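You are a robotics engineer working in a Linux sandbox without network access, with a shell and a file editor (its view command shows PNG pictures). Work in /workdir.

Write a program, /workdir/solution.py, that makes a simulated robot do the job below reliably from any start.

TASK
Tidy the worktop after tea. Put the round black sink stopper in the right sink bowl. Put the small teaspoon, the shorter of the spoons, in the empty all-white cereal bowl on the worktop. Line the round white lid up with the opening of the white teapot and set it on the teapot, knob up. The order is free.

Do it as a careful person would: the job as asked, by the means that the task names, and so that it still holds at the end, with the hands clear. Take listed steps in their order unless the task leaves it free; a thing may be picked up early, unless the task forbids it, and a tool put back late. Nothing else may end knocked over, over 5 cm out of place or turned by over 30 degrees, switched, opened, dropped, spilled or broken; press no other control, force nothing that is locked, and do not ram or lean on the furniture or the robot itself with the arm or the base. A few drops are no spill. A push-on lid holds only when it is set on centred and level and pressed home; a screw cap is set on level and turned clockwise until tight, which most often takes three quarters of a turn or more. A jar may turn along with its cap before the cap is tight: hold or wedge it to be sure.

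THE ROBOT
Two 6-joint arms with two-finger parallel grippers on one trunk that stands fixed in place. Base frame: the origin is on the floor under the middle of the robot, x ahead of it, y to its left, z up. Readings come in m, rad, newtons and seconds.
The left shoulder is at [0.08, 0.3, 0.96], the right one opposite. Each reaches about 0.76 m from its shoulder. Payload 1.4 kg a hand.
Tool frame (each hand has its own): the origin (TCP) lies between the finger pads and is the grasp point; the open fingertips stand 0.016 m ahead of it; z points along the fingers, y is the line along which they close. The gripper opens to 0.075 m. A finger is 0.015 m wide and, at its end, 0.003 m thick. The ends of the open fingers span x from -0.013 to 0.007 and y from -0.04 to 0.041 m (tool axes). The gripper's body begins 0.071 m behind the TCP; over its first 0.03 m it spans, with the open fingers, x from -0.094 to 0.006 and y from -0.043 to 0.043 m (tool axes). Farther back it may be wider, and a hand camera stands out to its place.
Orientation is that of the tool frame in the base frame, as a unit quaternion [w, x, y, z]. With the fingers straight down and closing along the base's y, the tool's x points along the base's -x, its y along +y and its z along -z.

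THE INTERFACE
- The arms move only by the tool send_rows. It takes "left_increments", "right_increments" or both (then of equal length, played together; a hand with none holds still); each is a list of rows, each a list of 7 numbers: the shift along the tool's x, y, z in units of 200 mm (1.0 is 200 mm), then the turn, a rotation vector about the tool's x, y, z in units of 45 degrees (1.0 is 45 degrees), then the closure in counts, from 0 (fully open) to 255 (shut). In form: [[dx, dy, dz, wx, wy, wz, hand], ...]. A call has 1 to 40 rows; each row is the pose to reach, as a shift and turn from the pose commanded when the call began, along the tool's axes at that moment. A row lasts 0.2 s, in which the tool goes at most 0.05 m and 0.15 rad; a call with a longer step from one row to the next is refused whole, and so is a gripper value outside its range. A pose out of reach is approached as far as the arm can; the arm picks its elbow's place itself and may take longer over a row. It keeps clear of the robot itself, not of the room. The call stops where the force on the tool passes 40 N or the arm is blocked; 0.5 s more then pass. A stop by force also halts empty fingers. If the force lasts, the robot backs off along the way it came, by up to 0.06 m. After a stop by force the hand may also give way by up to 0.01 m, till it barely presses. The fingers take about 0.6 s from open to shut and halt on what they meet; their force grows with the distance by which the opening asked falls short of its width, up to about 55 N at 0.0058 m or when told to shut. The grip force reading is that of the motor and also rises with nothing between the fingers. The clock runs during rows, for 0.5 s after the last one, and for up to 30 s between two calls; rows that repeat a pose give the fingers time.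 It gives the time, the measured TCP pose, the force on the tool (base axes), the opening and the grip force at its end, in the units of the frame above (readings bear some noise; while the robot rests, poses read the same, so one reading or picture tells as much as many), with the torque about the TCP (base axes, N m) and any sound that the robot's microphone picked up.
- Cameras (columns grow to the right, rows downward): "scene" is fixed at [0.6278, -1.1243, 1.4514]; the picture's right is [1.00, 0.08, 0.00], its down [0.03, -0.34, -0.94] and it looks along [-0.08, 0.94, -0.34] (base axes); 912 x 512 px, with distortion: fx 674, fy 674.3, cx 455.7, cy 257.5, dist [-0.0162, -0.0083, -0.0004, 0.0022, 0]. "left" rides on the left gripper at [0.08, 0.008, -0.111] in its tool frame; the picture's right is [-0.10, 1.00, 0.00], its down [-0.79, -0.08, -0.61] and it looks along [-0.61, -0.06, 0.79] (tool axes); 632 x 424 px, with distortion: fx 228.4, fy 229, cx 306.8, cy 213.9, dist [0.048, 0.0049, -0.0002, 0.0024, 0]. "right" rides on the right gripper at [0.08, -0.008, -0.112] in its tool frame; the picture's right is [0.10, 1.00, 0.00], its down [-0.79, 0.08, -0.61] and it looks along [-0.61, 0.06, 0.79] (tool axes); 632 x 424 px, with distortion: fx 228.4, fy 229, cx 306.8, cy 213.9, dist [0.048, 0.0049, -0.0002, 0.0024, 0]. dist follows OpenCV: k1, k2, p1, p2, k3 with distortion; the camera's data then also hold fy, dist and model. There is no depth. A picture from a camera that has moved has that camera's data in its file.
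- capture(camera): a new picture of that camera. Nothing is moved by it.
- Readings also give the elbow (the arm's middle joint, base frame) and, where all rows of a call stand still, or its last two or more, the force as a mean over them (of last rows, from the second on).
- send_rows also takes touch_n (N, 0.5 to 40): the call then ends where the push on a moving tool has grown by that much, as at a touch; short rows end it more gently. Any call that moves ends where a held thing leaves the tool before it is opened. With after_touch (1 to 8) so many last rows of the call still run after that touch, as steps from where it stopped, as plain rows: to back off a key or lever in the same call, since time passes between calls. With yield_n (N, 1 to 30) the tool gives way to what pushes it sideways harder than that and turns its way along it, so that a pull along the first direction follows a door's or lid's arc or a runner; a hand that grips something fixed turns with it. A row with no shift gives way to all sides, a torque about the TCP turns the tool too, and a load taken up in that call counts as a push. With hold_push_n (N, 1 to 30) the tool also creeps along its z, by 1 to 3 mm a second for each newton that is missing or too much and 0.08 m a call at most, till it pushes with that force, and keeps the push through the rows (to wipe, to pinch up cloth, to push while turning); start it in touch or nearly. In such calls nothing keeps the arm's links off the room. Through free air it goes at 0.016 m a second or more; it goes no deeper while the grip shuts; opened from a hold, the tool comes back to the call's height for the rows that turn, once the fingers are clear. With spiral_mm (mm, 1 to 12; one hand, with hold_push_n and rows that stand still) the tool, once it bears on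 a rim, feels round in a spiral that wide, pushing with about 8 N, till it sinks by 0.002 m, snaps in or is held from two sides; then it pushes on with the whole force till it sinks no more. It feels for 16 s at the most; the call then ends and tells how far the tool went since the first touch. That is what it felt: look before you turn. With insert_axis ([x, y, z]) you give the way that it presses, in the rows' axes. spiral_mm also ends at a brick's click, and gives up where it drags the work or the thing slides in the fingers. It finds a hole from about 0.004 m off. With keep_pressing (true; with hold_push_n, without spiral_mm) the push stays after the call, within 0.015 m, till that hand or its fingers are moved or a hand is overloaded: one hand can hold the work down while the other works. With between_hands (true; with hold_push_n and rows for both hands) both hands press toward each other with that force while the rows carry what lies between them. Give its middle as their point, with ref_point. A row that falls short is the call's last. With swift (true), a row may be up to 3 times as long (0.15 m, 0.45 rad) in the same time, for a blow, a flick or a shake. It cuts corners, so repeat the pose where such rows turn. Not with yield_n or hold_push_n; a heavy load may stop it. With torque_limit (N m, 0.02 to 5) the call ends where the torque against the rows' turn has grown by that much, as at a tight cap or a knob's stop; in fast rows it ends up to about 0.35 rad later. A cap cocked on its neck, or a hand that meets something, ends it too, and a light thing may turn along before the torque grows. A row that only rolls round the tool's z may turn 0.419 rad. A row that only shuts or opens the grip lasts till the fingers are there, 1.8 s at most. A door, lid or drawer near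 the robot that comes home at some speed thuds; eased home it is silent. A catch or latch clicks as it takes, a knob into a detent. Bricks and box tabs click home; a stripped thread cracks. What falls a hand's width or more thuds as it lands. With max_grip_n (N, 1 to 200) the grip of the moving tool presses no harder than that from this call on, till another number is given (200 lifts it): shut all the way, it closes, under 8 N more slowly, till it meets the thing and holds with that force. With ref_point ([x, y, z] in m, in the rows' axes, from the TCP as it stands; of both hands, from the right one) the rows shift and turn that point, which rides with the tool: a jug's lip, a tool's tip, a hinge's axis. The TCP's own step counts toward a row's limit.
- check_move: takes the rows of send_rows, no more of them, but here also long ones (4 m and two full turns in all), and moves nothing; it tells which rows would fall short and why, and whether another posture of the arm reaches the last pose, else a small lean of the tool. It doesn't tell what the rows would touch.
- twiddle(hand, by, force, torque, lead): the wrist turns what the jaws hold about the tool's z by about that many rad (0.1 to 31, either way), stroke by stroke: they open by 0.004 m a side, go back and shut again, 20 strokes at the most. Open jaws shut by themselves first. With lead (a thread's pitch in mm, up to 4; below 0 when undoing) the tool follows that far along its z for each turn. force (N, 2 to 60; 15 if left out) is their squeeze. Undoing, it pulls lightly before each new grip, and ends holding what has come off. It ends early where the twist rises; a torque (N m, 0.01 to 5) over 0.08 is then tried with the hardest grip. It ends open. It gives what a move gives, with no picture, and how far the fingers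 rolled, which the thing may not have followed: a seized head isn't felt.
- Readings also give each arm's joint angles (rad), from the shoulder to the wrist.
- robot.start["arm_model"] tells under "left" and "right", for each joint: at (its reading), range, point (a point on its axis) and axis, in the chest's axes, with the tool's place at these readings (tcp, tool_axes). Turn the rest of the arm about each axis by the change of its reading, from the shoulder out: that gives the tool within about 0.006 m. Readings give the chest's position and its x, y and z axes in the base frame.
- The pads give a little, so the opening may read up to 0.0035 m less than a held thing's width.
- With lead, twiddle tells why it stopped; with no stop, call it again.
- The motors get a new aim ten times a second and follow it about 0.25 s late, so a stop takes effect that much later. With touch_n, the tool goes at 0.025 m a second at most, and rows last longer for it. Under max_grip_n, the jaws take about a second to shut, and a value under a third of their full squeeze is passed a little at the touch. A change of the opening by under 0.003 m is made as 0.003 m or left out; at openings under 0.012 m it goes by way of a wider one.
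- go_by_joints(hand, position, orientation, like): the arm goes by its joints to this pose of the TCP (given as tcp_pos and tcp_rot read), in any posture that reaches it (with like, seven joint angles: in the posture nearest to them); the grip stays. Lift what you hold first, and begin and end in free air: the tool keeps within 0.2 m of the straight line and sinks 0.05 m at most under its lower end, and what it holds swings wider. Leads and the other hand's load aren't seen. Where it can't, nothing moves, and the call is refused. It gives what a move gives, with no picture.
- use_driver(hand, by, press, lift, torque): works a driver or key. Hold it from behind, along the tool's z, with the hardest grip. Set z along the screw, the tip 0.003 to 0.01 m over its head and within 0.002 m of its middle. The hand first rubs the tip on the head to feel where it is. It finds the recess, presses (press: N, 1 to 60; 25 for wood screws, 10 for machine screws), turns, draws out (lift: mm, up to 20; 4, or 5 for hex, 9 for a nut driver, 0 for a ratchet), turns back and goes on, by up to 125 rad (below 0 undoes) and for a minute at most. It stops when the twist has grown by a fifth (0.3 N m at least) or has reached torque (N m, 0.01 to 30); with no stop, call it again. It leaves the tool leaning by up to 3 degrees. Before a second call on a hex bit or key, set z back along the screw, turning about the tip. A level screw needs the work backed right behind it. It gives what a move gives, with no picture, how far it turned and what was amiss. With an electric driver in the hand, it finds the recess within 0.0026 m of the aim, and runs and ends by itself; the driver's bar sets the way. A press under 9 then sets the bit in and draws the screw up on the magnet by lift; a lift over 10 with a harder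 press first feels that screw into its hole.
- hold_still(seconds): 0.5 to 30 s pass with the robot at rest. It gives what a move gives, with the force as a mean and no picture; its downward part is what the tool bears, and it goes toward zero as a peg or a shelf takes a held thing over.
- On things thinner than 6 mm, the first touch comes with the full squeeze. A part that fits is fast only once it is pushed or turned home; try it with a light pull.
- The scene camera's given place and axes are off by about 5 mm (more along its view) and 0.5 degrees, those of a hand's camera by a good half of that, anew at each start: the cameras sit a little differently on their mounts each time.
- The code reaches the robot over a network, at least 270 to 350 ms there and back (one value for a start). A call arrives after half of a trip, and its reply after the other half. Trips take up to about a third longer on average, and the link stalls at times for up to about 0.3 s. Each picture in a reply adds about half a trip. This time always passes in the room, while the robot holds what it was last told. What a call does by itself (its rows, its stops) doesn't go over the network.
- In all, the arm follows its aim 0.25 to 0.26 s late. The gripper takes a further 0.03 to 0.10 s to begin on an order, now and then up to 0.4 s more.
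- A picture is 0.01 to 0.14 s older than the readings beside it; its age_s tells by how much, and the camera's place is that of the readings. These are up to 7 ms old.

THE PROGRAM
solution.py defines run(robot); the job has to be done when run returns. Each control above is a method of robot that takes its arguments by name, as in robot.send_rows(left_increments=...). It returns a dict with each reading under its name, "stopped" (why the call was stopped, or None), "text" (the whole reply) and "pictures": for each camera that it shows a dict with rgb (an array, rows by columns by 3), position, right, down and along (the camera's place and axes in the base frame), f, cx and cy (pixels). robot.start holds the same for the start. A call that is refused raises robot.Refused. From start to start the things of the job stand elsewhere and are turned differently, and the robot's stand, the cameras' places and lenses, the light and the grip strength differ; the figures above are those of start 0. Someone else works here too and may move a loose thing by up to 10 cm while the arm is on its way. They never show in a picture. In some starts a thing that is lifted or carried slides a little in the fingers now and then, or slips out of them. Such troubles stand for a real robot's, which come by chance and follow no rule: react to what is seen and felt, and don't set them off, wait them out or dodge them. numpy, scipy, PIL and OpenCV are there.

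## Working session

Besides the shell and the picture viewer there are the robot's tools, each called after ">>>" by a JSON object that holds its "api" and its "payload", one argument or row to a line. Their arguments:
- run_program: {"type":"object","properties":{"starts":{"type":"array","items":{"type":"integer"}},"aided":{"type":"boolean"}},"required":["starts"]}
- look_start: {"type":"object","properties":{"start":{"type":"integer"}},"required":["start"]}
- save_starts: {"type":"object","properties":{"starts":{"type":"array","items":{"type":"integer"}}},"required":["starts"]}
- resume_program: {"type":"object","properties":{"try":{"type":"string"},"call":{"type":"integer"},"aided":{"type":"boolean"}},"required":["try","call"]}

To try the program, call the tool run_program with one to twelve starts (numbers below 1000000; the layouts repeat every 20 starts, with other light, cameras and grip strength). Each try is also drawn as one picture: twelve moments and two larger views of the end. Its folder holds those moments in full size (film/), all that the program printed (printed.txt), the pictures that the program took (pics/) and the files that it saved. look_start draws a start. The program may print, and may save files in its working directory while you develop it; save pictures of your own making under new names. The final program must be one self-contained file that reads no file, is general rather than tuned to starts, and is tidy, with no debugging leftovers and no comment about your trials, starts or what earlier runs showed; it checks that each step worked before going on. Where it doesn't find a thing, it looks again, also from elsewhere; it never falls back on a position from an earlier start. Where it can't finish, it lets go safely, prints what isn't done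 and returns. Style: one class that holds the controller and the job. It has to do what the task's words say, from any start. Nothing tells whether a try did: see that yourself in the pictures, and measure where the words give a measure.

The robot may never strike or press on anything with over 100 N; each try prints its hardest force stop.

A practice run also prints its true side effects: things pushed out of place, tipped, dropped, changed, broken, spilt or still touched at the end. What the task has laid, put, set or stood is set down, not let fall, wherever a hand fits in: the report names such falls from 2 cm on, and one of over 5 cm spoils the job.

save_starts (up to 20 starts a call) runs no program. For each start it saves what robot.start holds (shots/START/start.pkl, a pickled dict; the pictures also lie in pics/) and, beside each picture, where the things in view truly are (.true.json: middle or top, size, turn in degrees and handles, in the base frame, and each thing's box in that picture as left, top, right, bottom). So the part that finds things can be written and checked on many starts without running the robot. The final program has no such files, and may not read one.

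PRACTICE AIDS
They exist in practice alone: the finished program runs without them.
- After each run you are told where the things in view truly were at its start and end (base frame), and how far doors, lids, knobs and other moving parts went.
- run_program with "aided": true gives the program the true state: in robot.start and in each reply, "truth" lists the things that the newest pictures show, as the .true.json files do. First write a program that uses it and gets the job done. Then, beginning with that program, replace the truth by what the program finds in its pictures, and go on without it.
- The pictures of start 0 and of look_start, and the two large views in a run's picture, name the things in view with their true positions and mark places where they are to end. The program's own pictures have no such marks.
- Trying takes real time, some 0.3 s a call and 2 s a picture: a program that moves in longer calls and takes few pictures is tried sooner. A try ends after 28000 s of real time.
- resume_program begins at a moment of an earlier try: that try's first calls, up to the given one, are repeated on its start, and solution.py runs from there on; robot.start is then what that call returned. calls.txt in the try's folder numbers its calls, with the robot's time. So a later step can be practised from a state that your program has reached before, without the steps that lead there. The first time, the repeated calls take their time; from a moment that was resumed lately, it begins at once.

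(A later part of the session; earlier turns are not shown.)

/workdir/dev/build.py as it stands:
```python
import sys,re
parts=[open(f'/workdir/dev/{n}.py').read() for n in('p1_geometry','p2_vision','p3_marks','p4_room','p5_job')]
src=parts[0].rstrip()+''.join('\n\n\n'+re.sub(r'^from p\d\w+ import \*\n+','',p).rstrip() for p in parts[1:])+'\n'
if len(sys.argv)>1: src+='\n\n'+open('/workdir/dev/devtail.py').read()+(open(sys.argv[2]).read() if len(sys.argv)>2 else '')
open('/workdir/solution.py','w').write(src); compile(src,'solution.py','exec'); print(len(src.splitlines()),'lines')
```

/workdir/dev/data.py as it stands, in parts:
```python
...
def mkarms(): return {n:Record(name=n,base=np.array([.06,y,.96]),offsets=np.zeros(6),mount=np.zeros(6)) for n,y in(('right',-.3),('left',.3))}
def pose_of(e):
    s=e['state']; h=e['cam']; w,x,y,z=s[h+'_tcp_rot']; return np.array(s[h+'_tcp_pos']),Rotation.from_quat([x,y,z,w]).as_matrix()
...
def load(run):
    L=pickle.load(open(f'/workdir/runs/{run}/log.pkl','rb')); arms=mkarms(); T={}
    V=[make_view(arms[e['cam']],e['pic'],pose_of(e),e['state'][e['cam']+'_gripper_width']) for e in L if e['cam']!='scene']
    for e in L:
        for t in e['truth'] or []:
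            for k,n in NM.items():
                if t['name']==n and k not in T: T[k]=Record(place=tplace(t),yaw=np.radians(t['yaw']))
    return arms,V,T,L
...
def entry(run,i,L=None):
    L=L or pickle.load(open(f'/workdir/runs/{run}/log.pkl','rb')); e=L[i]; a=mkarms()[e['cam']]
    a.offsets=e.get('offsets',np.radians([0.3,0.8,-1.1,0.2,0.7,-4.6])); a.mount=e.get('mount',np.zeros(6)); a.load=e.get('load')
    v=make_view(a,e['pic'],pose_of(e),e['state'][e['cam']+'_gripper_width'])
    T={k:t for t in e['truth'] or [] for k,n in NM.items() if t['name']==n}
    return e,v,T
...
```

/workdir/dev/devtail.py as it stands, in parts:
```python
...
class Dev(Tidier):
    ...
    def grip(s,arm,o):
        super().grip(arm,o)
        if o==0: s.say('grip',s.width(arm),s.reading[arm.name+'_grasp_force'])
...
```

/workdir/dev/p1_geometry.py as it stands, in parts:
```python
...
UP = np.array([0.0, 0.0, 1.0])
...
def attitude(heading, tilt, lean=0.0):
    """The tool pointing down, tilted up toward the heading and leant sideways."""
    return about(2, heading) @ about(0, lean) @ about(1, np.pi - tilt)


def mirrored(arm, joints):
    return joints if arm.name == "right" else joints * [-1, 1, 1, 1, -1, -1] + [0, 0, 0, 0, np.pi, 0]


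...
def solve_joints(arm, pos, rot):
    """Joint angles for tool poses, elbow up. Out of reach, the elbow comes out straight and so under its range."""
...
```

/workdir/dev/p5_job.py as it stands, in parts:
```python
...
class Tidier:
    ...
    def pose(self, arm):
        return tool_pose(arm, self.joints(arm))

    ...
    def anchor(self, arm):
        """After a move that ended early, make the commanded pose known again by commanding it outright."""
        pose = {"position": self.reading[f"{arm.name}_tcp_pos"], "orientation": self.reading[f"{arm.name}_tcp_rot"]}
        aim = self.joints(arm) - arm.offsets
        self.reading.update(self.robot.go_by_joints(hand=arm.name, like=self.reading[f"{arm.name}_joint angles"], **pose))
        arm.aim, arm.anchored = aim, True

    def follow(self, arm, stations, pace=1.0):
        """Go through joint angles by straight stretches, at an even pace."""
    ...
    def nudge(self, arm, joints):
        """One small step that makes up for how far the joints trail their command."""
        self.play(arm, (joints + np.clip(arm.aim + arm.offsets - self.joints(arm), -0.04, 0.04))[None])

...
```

```bash
cd /workdir/dev; export OMP_NUM_THREADS=1; cat > t18.py <<'E'
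from data import *
np.set_printoptions(precision=4)
L=pickle.load(open('/workdir/runs/012_start3/log.pkl','rb'))
for i in range(len(L)):
    e,v,T=entry('',i,L); print(i,e['cam'],v.seat*1e3, end=' | ' if i%3<2 else '\n')
print()
C=pickle.load(open(f'/workdir/runs/012_start3/calls.pkl','rb')); print(C[129][2].keys()); a=mkarms()
for h,r in(('left',range(41,58)),('right',range(120,129))):
  q0=None
  for i in r:
    o=C[i][2]; q=solve_joints(a[h],*pose_of(dict(state=o,cam=h))); j=mirrored(a[h],np.delete(o[h+'_joint angles'],2)); q0=q if q0 is None else q0
    print(i+1,((q-q0)*1e3).round().astype(int),((j-q)*1e3).round().astype(int),o[h+'_tcp_rot'])
E
python t18.py
```

```text
0 right [  78.8144   -7.3983 -112.0873] | 1 right [  81.3476   -7.48   -112.0621] | 2 right [  78.5832   -7.3461 -112.5581]
3 right [  80.9199   -8.9364 -112.3483] | 4 left [  80.5701    7.6873 -111.4774] | 5 left [  80.1613    8.5236 -111.1522]
6 left [  80.4697    7.3937 -111.5749] | 7 left [  79.3138    7.6002 -111.9045] | 8 left [  80.0285    6.9617 -111.312 ]
9 left [  79.9868    7.5955 -111.3764] | 10 left [  79.8071    7.458  -111.4103] | 11 right [  78.6511   -8.0736 -112.264 ]
12 right [  79.0198   -7.3384 -112.6757] | 13 right [  78.9082   -6.5005 -112.5408] | 14 right [  78.6247   -7.3161 -112.1966]
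15 right [  79.1195   -6.7707 -111.3077] | 16 right [  78.655    -8.4636 -111.095 ] | 17 right [  78.8009   -7.6754 -110.4389]
18 right [  78.6693   -7.6058 -110.9883] | 
dict_keys(['stopped', 'taken', 'truth'])
42 [0 0 0 0 0 0] [ 1  0 -2  0  1  0] [0.043, 0.713, 0.7, -0.021]
43 [  2  34   0 -31   8   2] [0 0 0 1 0 0] [0.044, 0.713, 0.7, -0.025]
44 [  1  63  -8 -38   8   0] [ 0  0  2 -2  0 -1] [0.038, 0.712, 0.7, -0.029]
45 [  1  69 -29 -38  11   0] [ 0  1  1 -2  0  2] [0.045, 0.712, 0.7, -0.026]
46 [  2  70 -24 -45   9   0] [ 0  0  4 -4  1  2] [0.045, 0.712, 0.7, -0.025]
47 [  2  69   5 -57  11   1] [ 0  1  2 -1  0  0] [0.039, 0.712, 0.7, -0.03]
48 [  3  65   0 -46  10  10] [-1  3 -4  1  1  0] [0.038, 0.715, 0.697, -0.03]
49 [  2  67 -17 -35   9   4] [ 0  0  1 -3  1  1] [0.039, 0.713, 0.699, -0.029]
50 [  0  62 -12 -54   9  -2] [ 1  1 -2  2 -1  1] [0.047, 0.712, 0.7, -0.024]
51 [  1  64 -11 -53   7   0] [ 0  1 -2  2  1  2] [0.045, 0.712, 0.7, -0.024]
52 [  2  67 -10 -65  10   0] [-1 -1  3 -3  0  1] [0.049, 0.712, 0.7, -0.023]
53 [ -1  64   1 -73   6   0] [ 1  1 -3  1  1  1] [0.048, 0.713, 0.699, -0.021]
54 [  3  79   3 -66   9   2] [-1  1 -1  2  1  0] [0.039, 0.712, 0.7, -0.029]
55 [  2  90  -8 -75  10   2] [-1  1 -4  5  0  1] [0.043, 0.713, 0.7, -0.027]
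56 [  3  92  -9 -79  10   2] [ 1  1 -3  3  1  2] [0.044, 0.712, 0.7, -0.026]
57 [  4  98  -8 -85  11   4] [ 0  2 -5  2 -1  0] [0.044, 0.713, 0.7, -0.027]
58 [  3 105  -9 -85  10   3] [-1  0 -2  2  1  1] [0.041, 0.713, 0.7, -0.028]
121 [0 0 0 0 0 0] [-1  1 -3  2 -1 -1] [0.601, -0.264, 0.71, 0.256]
122 [  0  19   6 -46 -11  -3] [-1  1 -5  3 -1 -1] [0.608, -0.27, 0.701, 0.258]
123 [  -1   26   48 -103  -15   -1] [ 0  0 -2  2  0 -1] [0.61, -0.27, 0.698, 0.259]
124 [   1   26   48 -100  -15   -1] [ 0 -2  2  1  3  0] [0.609, -0.271, 0.699, 0.26]
125 [  2  13  49 -78 -15   0] [ 1 -2  2 -1  2 -1] [0.605, -0.27, 0.702, 0.261]
126 [  3   5  53 -83 -11  -4] [0 0 0 1 1 0] [0.609, -0.271, 0.699, 0.258]
127 [  2   3  58 -99  -9  -3] [ 0  1  1  0 -1  1] [0.614, -0.271, 0.696, 0.257]
128 [  2   3  51 -89 -10   3] [ 1  2 -5  5  1 -2] [0.612, -0.269, 0.697, 0.259]
129 [  2   3  48 -80 -13  -2] [ 1  2 -2  0  0  0] [0.61, -0.271, 0.698, 0.259]
```

```bash
cd /workdir/dev; export OMP_NUM_THREADS=1; cat > x1.py <<'E'

def exp(s):
    a=s.arms[0]; s.follow(a,solve_joints(a,np.array([.29,-.3,1.0]),attitude(0,.1)))
    def watch(tag,goal):
        out=[]
        for k in range(4):
            p,r=s.pose(a); out.append(f"{((p-goal[0])*1e3).round(1)}{(Rotation.from_matrix(r@goal[1].T).as_rotvec()*1e3).round().astype(int)}{np.round(s.reading['right_contact_force']).astype(int)}")
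            s.reading.update(s.robot.hold_still(seconds=.5))
        print(tag,*out)
    for pos,rot in((np.array([.45,-.2,1.1]),attitude(.3,.6)),(np.array([.72,-.05,1.16]),attitude(.5,1.43))):
        s.follow(a,solve_joints(a,pos,rot)); watch('go',(pos,rot))
        for k in range(5):
            pos=pos-.004*UP; s.nudge(a,solve_joints(a,pos,rot)); watch('down',(pos,rot))
        for k in range(3):
            pos=pos+[.002,0,0]; s.nudge(a,solve_joints(a,pos,rot)); watch('fwd',(pos,rot))
    t=s.reading['clock']; s.anchor(a); watch(f'anchor {s.reading["clock"]-t:.1f}',(pos,rot)); s.grip(a,.05); watch('grip',(pos,rot))
    p=s.robot.capture(camera='right')['pictures']['right']; print({k:v for k,v in p.items() if k!='rgb'})
Dev.run=exp
E
python build.py dev x1.py
```

```text
1077 lines
```

>>> {"api": "run_program", "payload": {
  "starts": [3],
  "aided": true
}}

```text
start 3: the program ran to its end; ended at 134 s after 102 calls; force stops 0; side effects: none; picture: runs/013_start3/film.png
truly, at the start (base frame, m): sink stopper middle [0.367, 0.234, 0.918], turned 175.0 degrees; teaspoon middle [0.428, -0.215, 0.917], turned -113.0 degrees; cereal bowl middle [0.586, -0.308, 0.944], turned -143.0 degrees; teapot lid middle [0.408, 0.067, 0.93], turned -133.0 degrees; teapot middle [0.709, -0.071, 0.969], turned -2.0 degrees; dirty mug middle [0.48, -0.568, 0.957], turned -90.0 degrees; dishwasher start button middle [0.349, -0.549, 0.771], slid to -0.0 (shut 0.0, open 0.002); dishwasher program dial middle [0.34, -0.271, 0.777], turned to 0.0 degrees (shut 0.0, open 240.0); dirty mug middle [0.46, -0.718, 0.957], turned -90.0 degrees; dishwasher power button middle [0.349, -0.213, 0.771], slid to -0.0 (shut 0.0, open 0.002); dirty fork middle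 [0.622, -0.54, 0.921], turned -86.0 degrees
truly, at the end (base frame, m): sink stopper middle [0.367, 0.234, 0.918], turned 175.0 degrees; teaspoon middle [0.428, -0.215, 0.917], turned -113.0 degrees; cereal bowl middle [0.586, -0.308, 0.944], turned -143.0 degrees; teapot lid middle [0.408, 0.067, 0.93], turned -133.0 degrees; teapot middle [0.709, -0.071, 0.969], turned -2.0 degrees; disposer button middle [0.83, -0.125, 0.923], slid to -0.0 (shut 0.0, open 0.006); soap dish middle [0.862, 0.093, 0.92], turned -90.0 degrees; lid middle [0.985, -0.185, 1.111], turned -78.0 degrees; washing-up liquid middle [0.985, -0.185, 1.014], turned -78.0 degrees; soap pump middle [0.87, 0.235, 0.991], slid to -0.0 (shut 0.0, open 0.014); soap pump collar middle [0.876, 0.219, 0.959], turned to 0.0 degrees (shut 0.0, open 70.0); tap spout middle [0.816, 0.349, 1.225], turned to 50.0 degrees (shut -50.0, open 50.0); scrub sponge middle [0.842, 0.331, 0.92]
truly, parts that move: dishwasher start button slides from 0 (shut) to 2 (open) mm: -0 at the start, -0 to -0 on the way, -0 at the end; dishwasher program dial turns from 0 (shut) to 240 (open) degrees: 0 at the start, 0 to 0 on the way, 0 at the end; dishwasher power button slides from 0 (shut) to 2 (open) mm: -0 at the start, -0 to -0 on the way, -0 at the end; disposer button slides from 0 (shut) to 6 (open) mm: -0 at the start, -0 to -0 on the way, -0 at the end; soap pump slides from 0 (shut) to 14 (open) mm: -0 at the start, -0 to -0 on the way, -0 at the end; soap pump collar turns from 0 (shut) to 70 (open) degrees: 0 at the start, 0 to 0 on the way, 0 at the end; tap spout turns from -50 (shut) to 50 (open) degrees: 50 at the start, 50 to 50 on the way, 50 at the end
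]
fwd [-2.4  0.4  0.3][ 0 -4  0][-3 -1 -2] [-2.4  0.5  0.4][ 0 -4  0][-3  0 -2] [-2.4  0.5  0.5][ 0 -4  0][-2 -1 -2] [-2.3  0.5  0.5][ 0 -4  0][-2  0 -2]
fwd [1.9 0.8 3.7][  2 -10  -2][-5 -1 -5] [1.9 0.8 3.8][  2 -10  -2][-4  0 -3] [2.  0.8 3.8][  2 -10  -2][-4  0 -3] [2.  0.8 3.8][  2 -10  -2][-3  0 -3]
go [-14.7  -5.1 -10.9][-7  5 -7][ 3  0 -1] [-14.4  -5.1 -12.8][-8 10 -7][ 0 -1  0] [-14.5  -5.  -12.7][-8 10 -7][0 1 0] [-14.4  -5.  -12.7][-8  9 -7][0 0 1]
down [-11.5  -4.  -19.9][-8 22 -1][ 0  1 -1] [-11.6  -3.5 -20. ][-8 22  2][-3 -1  0] [-11.6  -3.5 -19.8][-8 22 -1][-2  0 -2] [-11.6  -3.5 -19.7][-8 22 -1][-2 -1 -2]
down [-11.6  -3.3 -19. ][-10  32   5][-1 -1  0] [-11.5  -3.6 -20.3][-11  38   5][0 1 0] [-11.5  -3.6 -20.4][-11  38   5][0 0 0] [-11.4  -3.6 -20.6][-11  36   5][0 1 0]
down [ -7.7  -1.7 -25.6][-11  35   5][-8 -3 -3] [ -7.8  -2.  -23.5][-11  32   3][-4 -3 -2] [ -7.8  -2.  -23.3][-10  31   4][-4 -1 -2] [ -7.8  -2.  -23.2][-10  31   4][-5 -2 -2]
down [ -8.   -2.4 -14.3][-8 24 -1][-2  0  0] [ -8.   -2.4 -14.1][-8 22 -1][-2  0  1] [ -8.   -2.4 -14.2][-8 22 -1][-2 -1 -1] [ -8.   -2.3 -14.2][-8 24 -1][-2 -1  1]
down [ -6.4  -2.6 -14. ][-10  29  -1][-3  1  0] [ -6.3  -2.7 -14. ][-10  29  -1][-2  0  2] [ -6.3  -2.7 -14.1][-8 29 -3][-1 -1  1] [ -6.2  -2.7 -14.2][-8 29 -3][-2  0  0]
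fwd [ -7.8  -2.9 -13.3][-7 24 -3][-2 -1  0] [ -7.8  -3.  -13.2][-7 24 -3][-2  0  1] [ -7.8  -3.  -13.3][-7 24 -3][-3 -1  0] [ -7.8  -2.9 -13.3][-7 24 -3][-2 -2  1]
fwd [ -8.4  -1.3 -21.9][-11  38   5][-5 -1  0] [ -8.7  -1.9 -17.7][-9 28  4][1 0 0] [ -8.6  -1.9 -17.9][-7 27  6][1 0 0] [ -8.6  -1.9 -18. ][-9 29  5][1 1 2]
fwd [ -9.1  -2.2 -28.7][-16  50   3][ 0  0 -2] [ -8.8  -2.1 -32.9][-18  58   3][ 1  1 -1] [ -8.7  -2.1 -32.9][-18  58   3][ 0  1 -2] [ -8.7  -2.2 -33. ][-18  58   3][ 1  1 -1]
anchor 1.0 [ -9.4  -2.3 -20.6][-9 29  5][1 0 0] [ -9.4  -2.  -26.9][-13  43   4][-4 -1 -1] [ -9.4  -2.  -26.9][-13  43   4][-4 -2 -2] [ -9.4  -2.  -26.8][-13  43   4][-4 -1 -1]
grip [ -9.5  -2.1 -26.1][-11  43   3][-1  1  1] [ -9.5  -2.1 -26.2][-11  43   3][-1  0  2] [ -9.5  -2.2 -26.3][-14  46   2][-1  0  0] [ -9.5  -2.2 -26.4][-14  46   2][-1  1  0]
{'position': array([ 0.612, -0.118,  1.057]), 'right': array([-0.496,  0.864, -0.084]), 'down': array([-0.431, -0.161,  0.888]), 'along': array([0.754, 0.477, 0.452]), 'f': 228.4, 'cx': 306.8, 'cy': 213.9, 'fy': 229.0, 'dist': array([ 0.048,  0.005, -0.   ,  0.002,  0.   ]), 'model': 'radial', 'age_s': 0.042}
[102 133s] end cpu 0 pics 0
```

```bash
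cd /workdir; ls; ls dev; wc -l dev/p*.py dev/devtail.py; cat dev/build.py
```

```text
dev
pics
runs
shots
solution.py
start0
__pycache__
base.py
build.py
cache_009_start1.pkl
cache_010_start0.pkl
cache_010_start12.pkl
cache_010_start16.pkl
cache_010_start17.pkl
cache_010_start19.pkl
cache_010_start3.pkl
cache_010_start6.pkl
cache_010_start9.pkl
cal.pkl
cal.py
cal2.py
cal_009_start1.pkl
cal_010_start0.pkl
cal_010_start12.pkl
cal_010_start16.pkl
cal_010_start17.pkl
cal_010_start19.pkl
cal_010_start3.pkl
cal_010_start6.pkl
cal_010_start9.pkl
core.py
ctl.py
data.py
devtail.py
fing.py
fing2.py
jm.py
k2.py
kin.py
list.py
m.png
mont.py
o1.txt
o2.txt
p1_geometry.py
p2_vision.py
p3_marks.py
p4_room.py
p5_job.py
plot.py
prof.pkl
prof.py
prof2.pkl
prof2.py
reach.py
sheet.py
sheet0.png
sheet1.png
sheet2.png
sheet3.png
sheet4.png
showlog.py
side.py
sink.py
steps.py
survey_search.py
t1.py
t10.py
t11.py
t12.py
t13.py
t14.py
t15.py
t16.py
t17.py
t18.py
t2.py
t3.py
t4.py
t5.py
t6.py
t7.py
t8.py
t9.py
x1.py
zoom.py
  136 dev/p1_geometry.py
  250 dev/p2_vision.py
   70 dev/p3_marks.py
  104 dev/p4_room.py
  445 dev/p5_job.py
   12 dev/plot.py
   81 dev/prof.py
   56 dev/prof2.py
   52 dev/devtail.py
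 1206 total
import sys,re
parts=[open(f'/workdir/dev/{n}.py').read() for n in('p1_geometry','p2_vision','p3_marks','p4_room','p5_job')]
src=parts[0].rstrip()+''.join('\n\n\n'+re.sub(r'^from p\d\w+ import \*\n+','',p).rstrip() for p in parts[1:])+'\n'
if len(sys.argv)>1: src+='\n\n'+open('/workdir/dev/devtail.py').read()+(open(sys.argv[2]).read() if len(sys.argv)>2 else '')
open('/workdir/solution.py','w').write(src); compile(src,'solution.py','exec'); print(len(src.splitlines()),'lines')
```

```bash
cd /workdir/dev; cat p1_geometry.py; cat p2_vision.py
```

```text
"""Tidy the worktop after tea: stopper into the right sink bowl, teaspoon into the cereal bowl, lid onto the teapot.

Things are found in the hand cameras by their known shapes. The same sightings calibrate the arms' joint
offsets. Every grasp is chosen by searching for poses that are in reach and clear of the room.
Units are metres and radians; places are in the base frame unless they are said to be in the tool frame.
"""
from types import SimpleNamespace as Record

import cv2
import numpy as np
from scipy.optimize import least_squares
from scipy.sparse.csgraph import dijkstra
from scipy.spatial.transform import Rotation

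UP = np.array([0.0, 0.0, 1.0])
OPEN = 0.075

# The arm: turret, upper arm, forearm, wrist and tool, each in its own frame; and the joint ranges that are used.
LINKS = np.array([[.02, 0, 0], [0, 0, .264], [-.06, 0, .245], [0, 0, .074], [.044, 0, .1664]])
LOWEST = np.array([-1.5, -0.9, 0.55, -1.48, 0.15, -2.0])
HIGHEST = np.array([1.5, 1.9, 2.8, 1.48, 2.99, 2.0])
# Rows of balls that wrap the arm: link, first centre and radius, last centre and radius, number of balls.
ARM_HULL = [(1, [0, 0, 0, .05], [0, 0, -.2, .04], 5), (2, [0, 0, 0, .034], [0, 0, -.24, .034], 9),
            (3, [0, 0, -.04, .034], [-.06, 0, 0, .036], 3), (4, [-.044, 0, -.11, .032], [-.044, 0, -.17, .032], 3),
            (4, [-.01, -.028, -.087, .019], [-.01, .028, -.087, .019], 3),
            (4, [-.078, -.028, -.087, .019], [-.078, .028, -.087, .019], 3),
            (4, [.01, 0, -.119, .01], [.06, 0, -.119, .01], 4), (4, [.086, -.008, -.119, .016], [.086, .008, -.119, .016], 2)]
FINGER_HULL = [(4, [.001, .002, .01, .005], [-.006, .016, -.06, .015], 6), (4, [-.012, .002, 0, .006], [-.082, .012, -.06, .014], 6)]
# A finger's outline as its camera sees it, and the corners that hide the view, in the tool frame with y from the pad.
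FINGER_OUTLINE = np.array([[-.044, .0015, -.03], [-.019, .0002, 0], [-.006, .0003, .016], [.0052, .0003, .016],
                           [.0052, .003, .016], [.006, .0045, .005], [.006, .0061, -.006], [.006, .0105, -.02], [.006, .0192, -.04]])
FINGER_ROOT = np.array([[.006, 0, -.07], [.006, .026, -.052], [.006, .02, -.07], [-.095, 0, -.055], [-.095, .02, -.06]])
PALM = np.array([[x, y, z] for x in (-.095, .009) for y in (-.046, .046) for z in (-.066, -.11)])
# Joint angles of the right arm for the first look round and for waiting; the left arm mirrors them.
SURVEY = np.array([[.3, -.3, 1.45, 1.35, 1.57, 0], [-.15, .4, 1.15, 1.35, .66, 1.7],
                   [.45, .25, 1.1, 1.25, 1.57, 0], [.85, .35, 1.25, 1.3, 2.45, -1.65]])
PARKED = np.array([-.35, -.35, 1.75, 1.35, 1.57, 0])

# The kitchen: heights, and places measured from the middle of the right sink bowl.
TOP, SINK_FLOOR = 0.91, 0.686
FRONT_EDGE = -0.295
FIXTURES = np.array([[[-.2, -1.5, 0], [.5, -.745, 1.02]], [[.1, -1.5, 0], [.6, -.5, 1.04]],
                     [[.18, -1.5, 0], [.6, 1, .95]], [[.22, -1.5, 0], [.6, 1, 1.3]], [[.03, .09, 1.1], [.3, .25, 1.35]]])

# Turned things as (radius, height) profiles.
PROFILES = {
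    "stopper": np.array([[.034, 0], [.0435, .0135], [.0437, .0162], [.043, .017]]),
    "lid": np.array([[.036, 0], [.0425, .0085], [.0427, .0105], [.0422, .0112], [.0343, .0154], [.0255, .0195], [.0117, .0228]]),
    "bowl": np.array([[.026, 0], [.04, .0112], [.0542, .021], [.0662, .0378], [.0716, .0534], [.0747, .0659], [.0745, .068]]),
    "teapot": np.array([[.0426, .0005], [.0504, .0088], [.0599, .0255], [.0673, .041], [.0708, .0606], [.0682, .0775],
                        [.0635, .0943], [.0579, .1055], [.0478, .1112], [.0435, .1164], [.0413, .1188]])}


def unit(vectors):
    return vectors / (np.linalg.norm(vectors, axis=-1, keepdims=True) + 1e-12)


def level(angle):
    return np.stack([np.cos(angle), np.sin(angle), np.zeros_like(angle)], -1)


def grid(*axes):
    """Every combination of the given values, one to a row."""
    return np.stack(np.meshgrid(*axes, indexing="ij"), -1).reshape(-1, len(axes))


def about(axis, angle):
    """Rotation matrices about the x, y or z axis (0, 1, 2)."""
    i, j = (axis + 1) % 3, (axis + 2) % 3
    out = np.zeros(np.shape(angle) + (3, 3))
    out[..., axis, axis] = 1
    out[..., i, i] = out[..., j, j] = np.cos(angle)
    out[..., j, i], out[..., i, j] = np.sin(angle), -np.sin(angle)
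    return out


def attitude(heading, tilt, lean=0.0):
    """The tool pointing down, tilted up toward the heading and leant sideways."""
    return about(2, heading) @ about(0, lean) @ about(1, np.pi - tilt)


def mirrored(arm, joints):
    return joints if arm.name == "right" else joints * [-1, 1, 1, 1, -1, -1] + [0, 0, 0, 0, np.pi, 0]


def link_frames(arm, joints):
    """Far end and orientation of each link."""
    q = np.moveaxis(joints, -1, 0)
    turret = about(2, q[0])
    rots = [turret] + [turret @ about(1, pitch) for pitch in np.cumsum(q[1:4], 0)]
    rots.append(rots[-1] @ about(0, q[4] - np.pi / 2) @ about(2, q[5]))
    return arm.base + np.cumsum([rot @ link for rot, link in zip(rots, LINKS)], 0), rots


def tool_pose(arm, joints):
    ends, rots = link_frames(arm, joints)
    return ends[-1], rots[-1]


def solve_joints(arm, pos, rot):
    """Joint angles for tool poses, elbow up. Out of reach, the elbow comes out straight and so under its range."""
    hub = pos - rot @ LINKS[4] - arm.base
    swivel = np.arctan2(hub[..., 1], hub[..., 0])
    local = about(2, -swivel) @ rot
    pitch = np.arctan2(local[..., 0, 2], local[..., 2, 2]) % (2 * np.pi)
    _, upper, fore, wrist, _ = LINKS[:, 2] + 1j * LINKS[:, 0]
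    span = hub[..., 2] + 1j * (np.hypot(hub[..., 0], hub[..., 1]) - LINKS[0, 0]) - wrist * np.exp(1j * pitch)
    cosine = (abs(span) ** 2 - abs(upper) ** 2 - abs(fore) ** 2) / (2 * abs(upper * fore))
    elbow = np.arccos(np.clip(cosine, -1, 1)) - np.angle(fore)
    shoulder = np.angle(span / (upper + fore * np.exp(1j * elbow)))
    return np.stack([swivel, shoulder, elbow, pitch - shoulder - elbow, np.arccos(np.clip(local[..., 1, 2], -1, 1)),
                     np.arctan2(local[..., 1, 0], local[..., 1, 1])], -1)


def slack(arm, joints):
    """How far the joints are inside their ranges; below zero a pose is out of reach."""
    return np.minimum(joints - arm.offsets - LOWEST, HIGHEST - joints + arm.offsets).min(-1)


def project(view, points):
    seen = (points - view.pos) @ view.axes.T
    depth = np.maximum(seen[..., 2], 1e-3)
    x, y = np.clip(seen[..., 0] / depth, -3, 3), np.clip(seen[..., 1] / depth, -3, 3)
    k1, k2, p1, p2, k3 = view.dist
    r = x * x + y * y
    stretch = 1 + r * (k1 + r * (k2 + r * k3))
    return np.stack([view.fx * (x * stretch + 2 * p1 * x * y + p2 * (r + 2 * x * x)) + view.cx,
                     view.fy * (y * stretch + p1 * (r + 2 * y * y) + 2 * p2 * x * y) + view.cy], -1)


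def sample(image, pixels):
    """The image's values at any array of pixel places; zero outside it."""
    flat = pixels.reshape(-1, 2).astype(np.float32)
    padded = np.concatenate([flat, np.zeros((-len(flat) % 1024, 2), np.float32)]).reshape(-1, 1024, 2)
    values = cv2.remap(image, padded, None, cv2.INTER_LINEAR, borderMode=cv2.BORDER_CONSTANT)
    return values.reshape(-1, *image.shape[2:])[:len(flat)].reshape(*pixels.shape[:-1], *image.shape[2:])
from p1_geometry import *

# The worktop's cut-out round the right sink bowl, from its middle.
CUT_OUT = np.pad([[-.186, .2], [-.186, .12], [-.186, .04], [-.1854, -.03], [-.1835, -.072], [-.177, -.112], [-.164, -.1395],
                  [-.144, -.1625], [-.12, -.1755], [-.075, -.183], [.005, -.185], [.075, -.179], [.1145, -.172], [.144, -.158],
                  [.168, -.133], [.182, -.102], [.189, -.062], [.19, .023]], ((0, 0), (0, 1)))
# Edges of the teapot's rim, and of the lid seen from below: radius, height, how far the edge lies outside that ring,
# on which side it is darker, and from which angle to which it shows, counted from the camera's side.
ARCS = {"rim": np.array([[.0408, .1162, -.0027, -1, -3.05, 3.05], [.0408, .1162, .0027, 1, -3.05, 3.05]]),
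        "underside": np.array([[.0355, .0015, -.0015, -1, -1.5, 1.5], [.0355, .0015, .0015, -1, 1.2, 5.08],
                               [.0412, .0098, .0015, -1, .6, 1.8], [.0412, .0098, .0015, -1, -1.8, -.6]])}
DARK = ("stopper", "sink", "worktop", "fingers", "underside")
UPRIGHT = np.eye(3)


def place_camera(view):
    """Work out where the camera truly stood from the motors' angles and the arm's calibration."""
    arm = view.arm
    view.tcp, view.tool = tool_pose(arm, view.motors + arm.offsets)
    view.pos = view.tcp + view.tool @ (view.seat + arm.mount[:3])
    view.axes = view.facing @ cv2.Rodrigues(arm.mount[3:])[0] @ view.tool.T


def both_fingers(points, opening):
    one = points + [0, opening / 2, 0]
    return [one, one * [1, -1, 1]]


def make_view(arm, picture, pose, opening):
    """A hand camera's picture with its place on the tool, as a grey image and as one that sets white off from beige."""
    pos, rot = pose
    rgb = cv2.GaussianBlur(picture["rgb"].astype(np.float32), (0, 0), 0.7)
    balanced = rgb / np.median(rgb[:len(rgb) // 2], axis=(0, 1))
    view = Record(arm=arm, motors=solve_joints(arm, pos, rot), opening=opening, rgb=balanced,
                  white=2 * balanced[..., 2] + 0.5 * balanced[..., 1] - 1.5 * balanced[..., 0], grey=balanced.mean(-1),
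                  seat=(picture["position"] - pos) @ rot, dist=picture["dist"],
                  facing=np.array([picture["right"], picture["down"], picture["along"]]) @ rot,
                  fx=picture["f"], fy=picture["fy"], cx=picture["cx"], cy=picture["cy"])
    place_camera(view)
    return view


def open_part(view, bodies=()):
    """A mask of what the gripper and the given bodies leave in sight."""
    mask = np.pad(np.ones(np.subtract(view.grey.shape, 6), np.float32), 3)
    gripper = both_fingers(np.vstack([FINGER_OUTLINE, FINGER_ROOT]), view.opening) + [PALM]
    for points in [view.tcp + part @ view.tool.T for part in gripper] + list(bodies):
        hull = cv2.convexHull(np.rint(project(view, points)).astype(np.int32))
        cv2.fillConvexPoly(mask, hull, 0)
        cv2.polylines(mask, [hull], True, 0, 6)
    return mask


def along(corners, per_side):
    """Points along a polygonal line, and its direction at each."""
    steps = (np.arange((len(corners) - 1) * per_side) + 0.5) / per_side
    side = steps.astype(int)
    way = corners[side + 1] - corners[side]
    return corners[side] + (steps - side)[:, None] * way, unit(way)


def circle(radius, height, count=24):
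    return radius * level((np.arange(count) + 0.5) * 2 * np.pi / count) + height * UP


def solid(name, place):
    return np.vstack([circle(radius, height) for radius, height in PROFILES[name]]) + place


def silhouette(profile, eye, count):
    """Outline points and outward normals of a convex turned shape, seen from one or many places in its own frame."""
    radius, height = profile.T
    sight = unit(UP * height.mean() - eye)
    across = unit(np.cross(sight, UP + [1e-6, 0, 0]))
    steep = np.abs(sight[..., 2:])
    flat = np.minimum(1, steep + np.ptp(height) / (2 * radius.max()) * np.sqrt(1 - steep ** 2) + 0.03)
    angle = (np.arange(count)[:, None] + 0.5) * 2 * np.pi / count
    normal = out = unit(across * flat * np.cos(angle) + np.cross(across, sight) * np.sin(angle))
    for _ in range(3):
        spoke = normal * [1, 1, 0]
        best = (np.linalg.norm(spoke, axis=-1, keepdims=True) * radius + normal[..., 2:] * height).argmax(-1)[..., None]
        points = unit(spoke) * radius[best] + UP * height[best]
        normal = out - sight * (((points - eye) * out).sum(-1) / ((points - eye) * sight).sum(-1))[..., None]
    return points, unit(normal)


def arcs(table, eye, count):
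    """Outline points of rounded rims, seen from one or many places in their own frame, and the way to the darker side."""
    pieces = [np.linspace(row, row[[0, 1, 2, 3, 5, 4]], int(count * (row[5] - row[4]) / 12)) for row in table]
    radius, height, tube, side, angle, _ = np.vstack(pieces).T[..., None]
    spoke = level(np.arctan2(eye[..., 1], eye[..., 0]) + angle[:, 0])
    core = radius * spoke + height * UP
    outward = unit(np.cross(np.cross(UP, spoke), eye - core))
    outward *= np.sign(eye[..., 2:] - height)
    return core + tube * outward, side * outward


def contour(name, view, place, rot=UPRIGHT, count=72):
    """Points on the edges that a thing shows to the camera, with the way to each edge's darker side."""
    place = place[..., None, :]
    eye = (view.pos - place) @ rot
    if name == "fingers":
        (points, ways), (others, other_ways) = (along(side, 4) for side in both_fingers(FINGER_OUTLINE, view.opening))
        points = np.vstack([points, others])
        darker = unit(np.cross(points - eye, np.vstack([ways, -other_ways])))
    elif name in ("sink", "worktop"):
        lines = [along(CUT_OUT, count // 16), along(np.array([[FRONT_EDGE, -.72, 0], [FRONT_EDGE, .2, 0]]), count)]
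        points, ways = lines[0] if name == "sink" else np.concatenate(lines, 1)
        darker = unit(np.cross(eye - points, ways))
    elif name in ARCS:
        points, darker = arcs(ARCS[name], eye, count)
    else:
        points, darker = silhouette(PROFILES[name], eye, count)
        darker = -darker if name in DARK else darker
        if name == "teapot" and view.pos[2] > TOP + 0.16:
            points, darker = np.concatenate([(points, darker), arcs(ARCS["rim"][:1], eye, count)], -2)
    back = np.swapaxes(rot, -1, -2)
    return place + points @ back, darker @ back


def brightness(name, view):
    return view.grey if name in DARK else view.white


def contrast(name, view, mask, width, place, rot=UPRIGHT):
    """How well the contour parts bright from dark, -1 to 1 at each point that is in sight; and which those are."""
    points, darker = contour(name, view, place, rot, 32)
    pixels = project(view, np.stack([points - width * darker, points + width * darker]))
    bright, dark = sample(brightness(name, view), pixels)
    seen = sample(mask, pixels).min(0) > 0.99
    return seen * np.tanh((bright - dark) / (0.06 * (abs(bright) + abs(dark)) + 0.02)), seen


def find_edges(name, view, mask, reach, place, rot):
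    """The nearest clear edge across each contour point: its pixel, the way across it, whether found, whether in sight."""
    points, darker = contour(name, view, place, rot)
    pixels = project(view, points)
    tangent = unit(project(view, points + 1e-3 * unit(np.cross(darker, points - view.pos))) - pixels)
    across = tangent[:, ::-1] * [1, -1]
    across *= np.sign(((project(view, points + 1e-3 * darker) - pixels) * across).sum(-1))[:, None]
    steps = np.arange(-reach - 1, reach + 1.01, 0.25)
    line = pixels[:, None] + steps[:, None] * across[:, None]
    values = np.mean([sample(brightness(name, view), line + shift * tangent[:, None]) for shift in (-1, 0, 1)], 0)
    drop = (values[:, :-8] - values[:, 8:]) / (abs(values[:, :-8]) + abs(values[:, 8:]) + 0.2).mean(1, keepdims=True)
    best = (drop / (1 + (steps[4:-4] / (1.5 * reach)) ** 2)).argmax(1)
    rows = np.arange(len(best))
    near = np.clip(best[:, None] + np.arange(-3, 4), 0, drop.shape[1] - 1)
    best = near[rows, drop[rows[:, None], near].argmax(1)]
    seen = (sample(mask, line) > 0.99).all(1)
    found = seen & (drop[rows, best] > 0.01) & (best > 0) & (best < drop.shape[1] - 1)
    return line[rows, best + 4], across, found, seen


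def refine(name, view, mask, place, rot=UPRIGHT, reach=6, shift=0.03, turn=0.01):
    """Fit a thing's contour to the picture's edges, letting it shift and turn by about so much."""
    prior = np.diag(np.repeat([shift, turn], 3) ** -2.0)
    change = np.zeros(6)
    for reach in np.geomspace(reach, 2, 4):
        turned = Rotation.from_rotvec(change[3:]).as_matrix() @ rot
        edges, across, found, seen = find_edges(name, view, mask, reach, place + change[:3], turned)
        weights = found / 0.5 ** 2
        for _ in range(4):
            trials = change + 2e-4 * np.eye(7, 6, -1)
            points = contour(name, view, place + trials[:, :3], Rotation.from_rotvec(trials[:, 3:]).as_matrix() @ rot)[0]
            misses = ((project(view, points) - edges) * across).sum(-1)
            slope = (misses[1:] - misses[0]) / 2e-4
            sureness = (slope * weights) @ slope.T
            step = -np.linalg.solve(sureness + prior, (slope * weights) @ misses[0] + prior @ change)
            change, miss = change + step, misses[0] + step @ slope
            weights = found / 0.5 ** 2 / (1 + (miss / (0.25 * reach)) ** 2)
    place, rot = place + change[:3], Rotation.from_rotvec(change[3:]).as_matrix() @ rot
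    parted, tested = contrast(name, view, mask, 0.001 if name == "fingers" else 0.004, place, rot)
    quality = (found & (abs(miss) < 0.8)).sum() / max(seen.sum(), 1) * parted.sum() / max(tested.sum(), 1)
    return Record(name=name, view=view, eye=view.pos, axes=view.axes, place=place, rot=rot, sureness=sureness,
                  seen=seen.mean(), quality=quality, worth=quality * np.sqrt(seen.mean()))


def detect(name, view, mask, places, width, rot=UPRIGHT, turn=0.01):
    """The best fit of a thing among candidate places that lie about a width apart, or None if none is good."""
    if name in PROFILES:
        pixels = project(view, places + rot @ UP * PROFILES[name][:, 1].mean())
        places = places[((pixels > 0) & (pixels < mask.shape[::-1])).all(1)]
    if not len(places):
        return None
    scores = np.concatenate([contrast(name, view, mask, width, part, rot)[0].mean(-1)
                             for part in np.array_split(places, len(places) // 3000 + 1)])
    fits = []
    while len(fits) < 3 and scores.max() > 0.1:
        place = places[scores.argmax()]
        reach = np.clip(1.2 * width * view.fx / np.linalg.norm(place - view.pos), 3, 10)
        fits.append(refine(name, view, mask, place, rot, reach, turn=turn))
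        scores[np.linalg.norm(places - place, axis=1) < 3 * width] = -1
    good = [fit for fit in fits if fit.seen > (0.2 if name == "worktop" else 0.4) and fit.quality > 0.38
            and np.linalg.norm(places - fit.place, axis=1).min() < 0.012 + 2 * width]
    return max(good, key=lambda fit: fit.worth, default=None)


def true_place(fit):
    """Where a fit lies under the present calibration."""
    return fit.view.pos + (fit.place - fit.eye) @ fit.axes.T @ fit.view.axes


def calibrate(arms, sightings):
    """Find the joint offsets and camera mounts with which all sightings of a thing meet, upright on the worktop."""
    keys = list(dict.fromkeys(fit.key for fit in sightings))
    views = list({id(fit.view): fit.view for fit in sightings}.values())
    which = [keys.index(fit.key) for fit in sightings]
    eye, axes, place, rot, sureness = (np.array([vars(fit)[field] for fit in sightings])
                                       for field in ("eye", "axes", "place", "rot", "sureness"))
    spread = 2 * np.linalg.inv(sureness + 4 * np.eye(6)) + np.diag([0, 0, 0, 1, 1, 1]) * 0.006 ** 2
    ray = place - eye
    spread[:, :3, :3] += (0.012 ** 2 * ray[:, :, None] * ray[:, None]
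                          + (0.0007 + 0.002 * np.linalg.norm(ray, axis=1))[:, None, None] ** 2 * np.eye(3))
    weights = np.linalg.inv(np.linalg.cholesky(spread))
    doubt = np.r_[np.radians([1.5, 1.5, 2, 2.5, 2.5, 3]), [0.0015] * 3, np.radians([0.4] * 3)]
    usual = np.array([np.r_[np.zeros(6), arm.finger_shift, np.zeros(3)] for arm in arms])

    def landmarks(values):
        return np.c_[values[24:].reshape(-1, 2) / 100, np.full(len(keys), TOP)]

    def misses(values, softness):
        for arm, own in zip(arms, usual + values[:24].reshape(2, 12) * doubt):
            arm.offsets, arm.mount = own[:6], own[6:]
        for view in views:
            place_camera(view)
        back = axes.transpose(0, 2, 1) @ [fit.view.axes for fit in sightings]
        rays = landmarks(values)[which] - [fit.view.pos for fit in sightings]
        skew = back @ rot.transpose(0, 2, 1)
        errors = np.c_[(back @ rays[..., None])[..., 0] - ray, (skew - skew.transpose(0, 2, 1))[:, [2, 0, 1], [1, 2, 0]] / 2]
        errors = (weights @ errors[..., None])[..., 0]
        size = (errors ** 2).sum(1, keepdims=True) / softness ** 2 + 1e-9
        return np.r_[values[:24], (errors * np.sqrt(np.log1p(size) / size)).ravel()]

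    spots = np.array([np.median([true_place(fit) for fit in sightings if fit.key == key], 0) for key in keys])
    values = np.r_[(([np.r_[arm.offsets, arm.mount] for arm in arms] - usual) / doubt).ravel(), 100 * spots[:, :2].ravel()]
    for softness in (8, 2.5):
        values = least_squares(misses, values, method="lm", xtol=1e-4, ftol=1e-4, args=(softness,)).x
    misses(values, softness)
    return dict(zip(keys, landmarks(values)))


def find_mount(arm, views):
    """How far the camera sits from its given place, going by where it sees its own fingers."""
    shifts = grid(*[np.arange(-0.009, 0.0091, 0.001)] * 3)
    whole = np.ones_like(views[0].grey)
    scores = sum(contrast("fingers", view, whole, 0.001, view.tcp + shifts @ view.tool.T, view.tool)[0].sum(-1) for view in views)
    fits = [refine("fingers", view, whole, view.tcp + view.tool @ shifts[scores.argmax()], view.tool, 2.5, 0.003, 1e-5) for view in views]
    weights = [fit.rot.T @ fit.sureness[:3, :3] @ fit.rot * fit.quality ** 4 + np.eye(3) for fit in fits]
    arm.finger_shift = np.linalg.solve(sum(weights), sum(w @ ((fit.view.tcp - fit.place) @ fit.rot) for w, fit in zip(weights, fits)))
    arm.mount = np.r_[arm.finger_shift, np.zeros(3)]
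```

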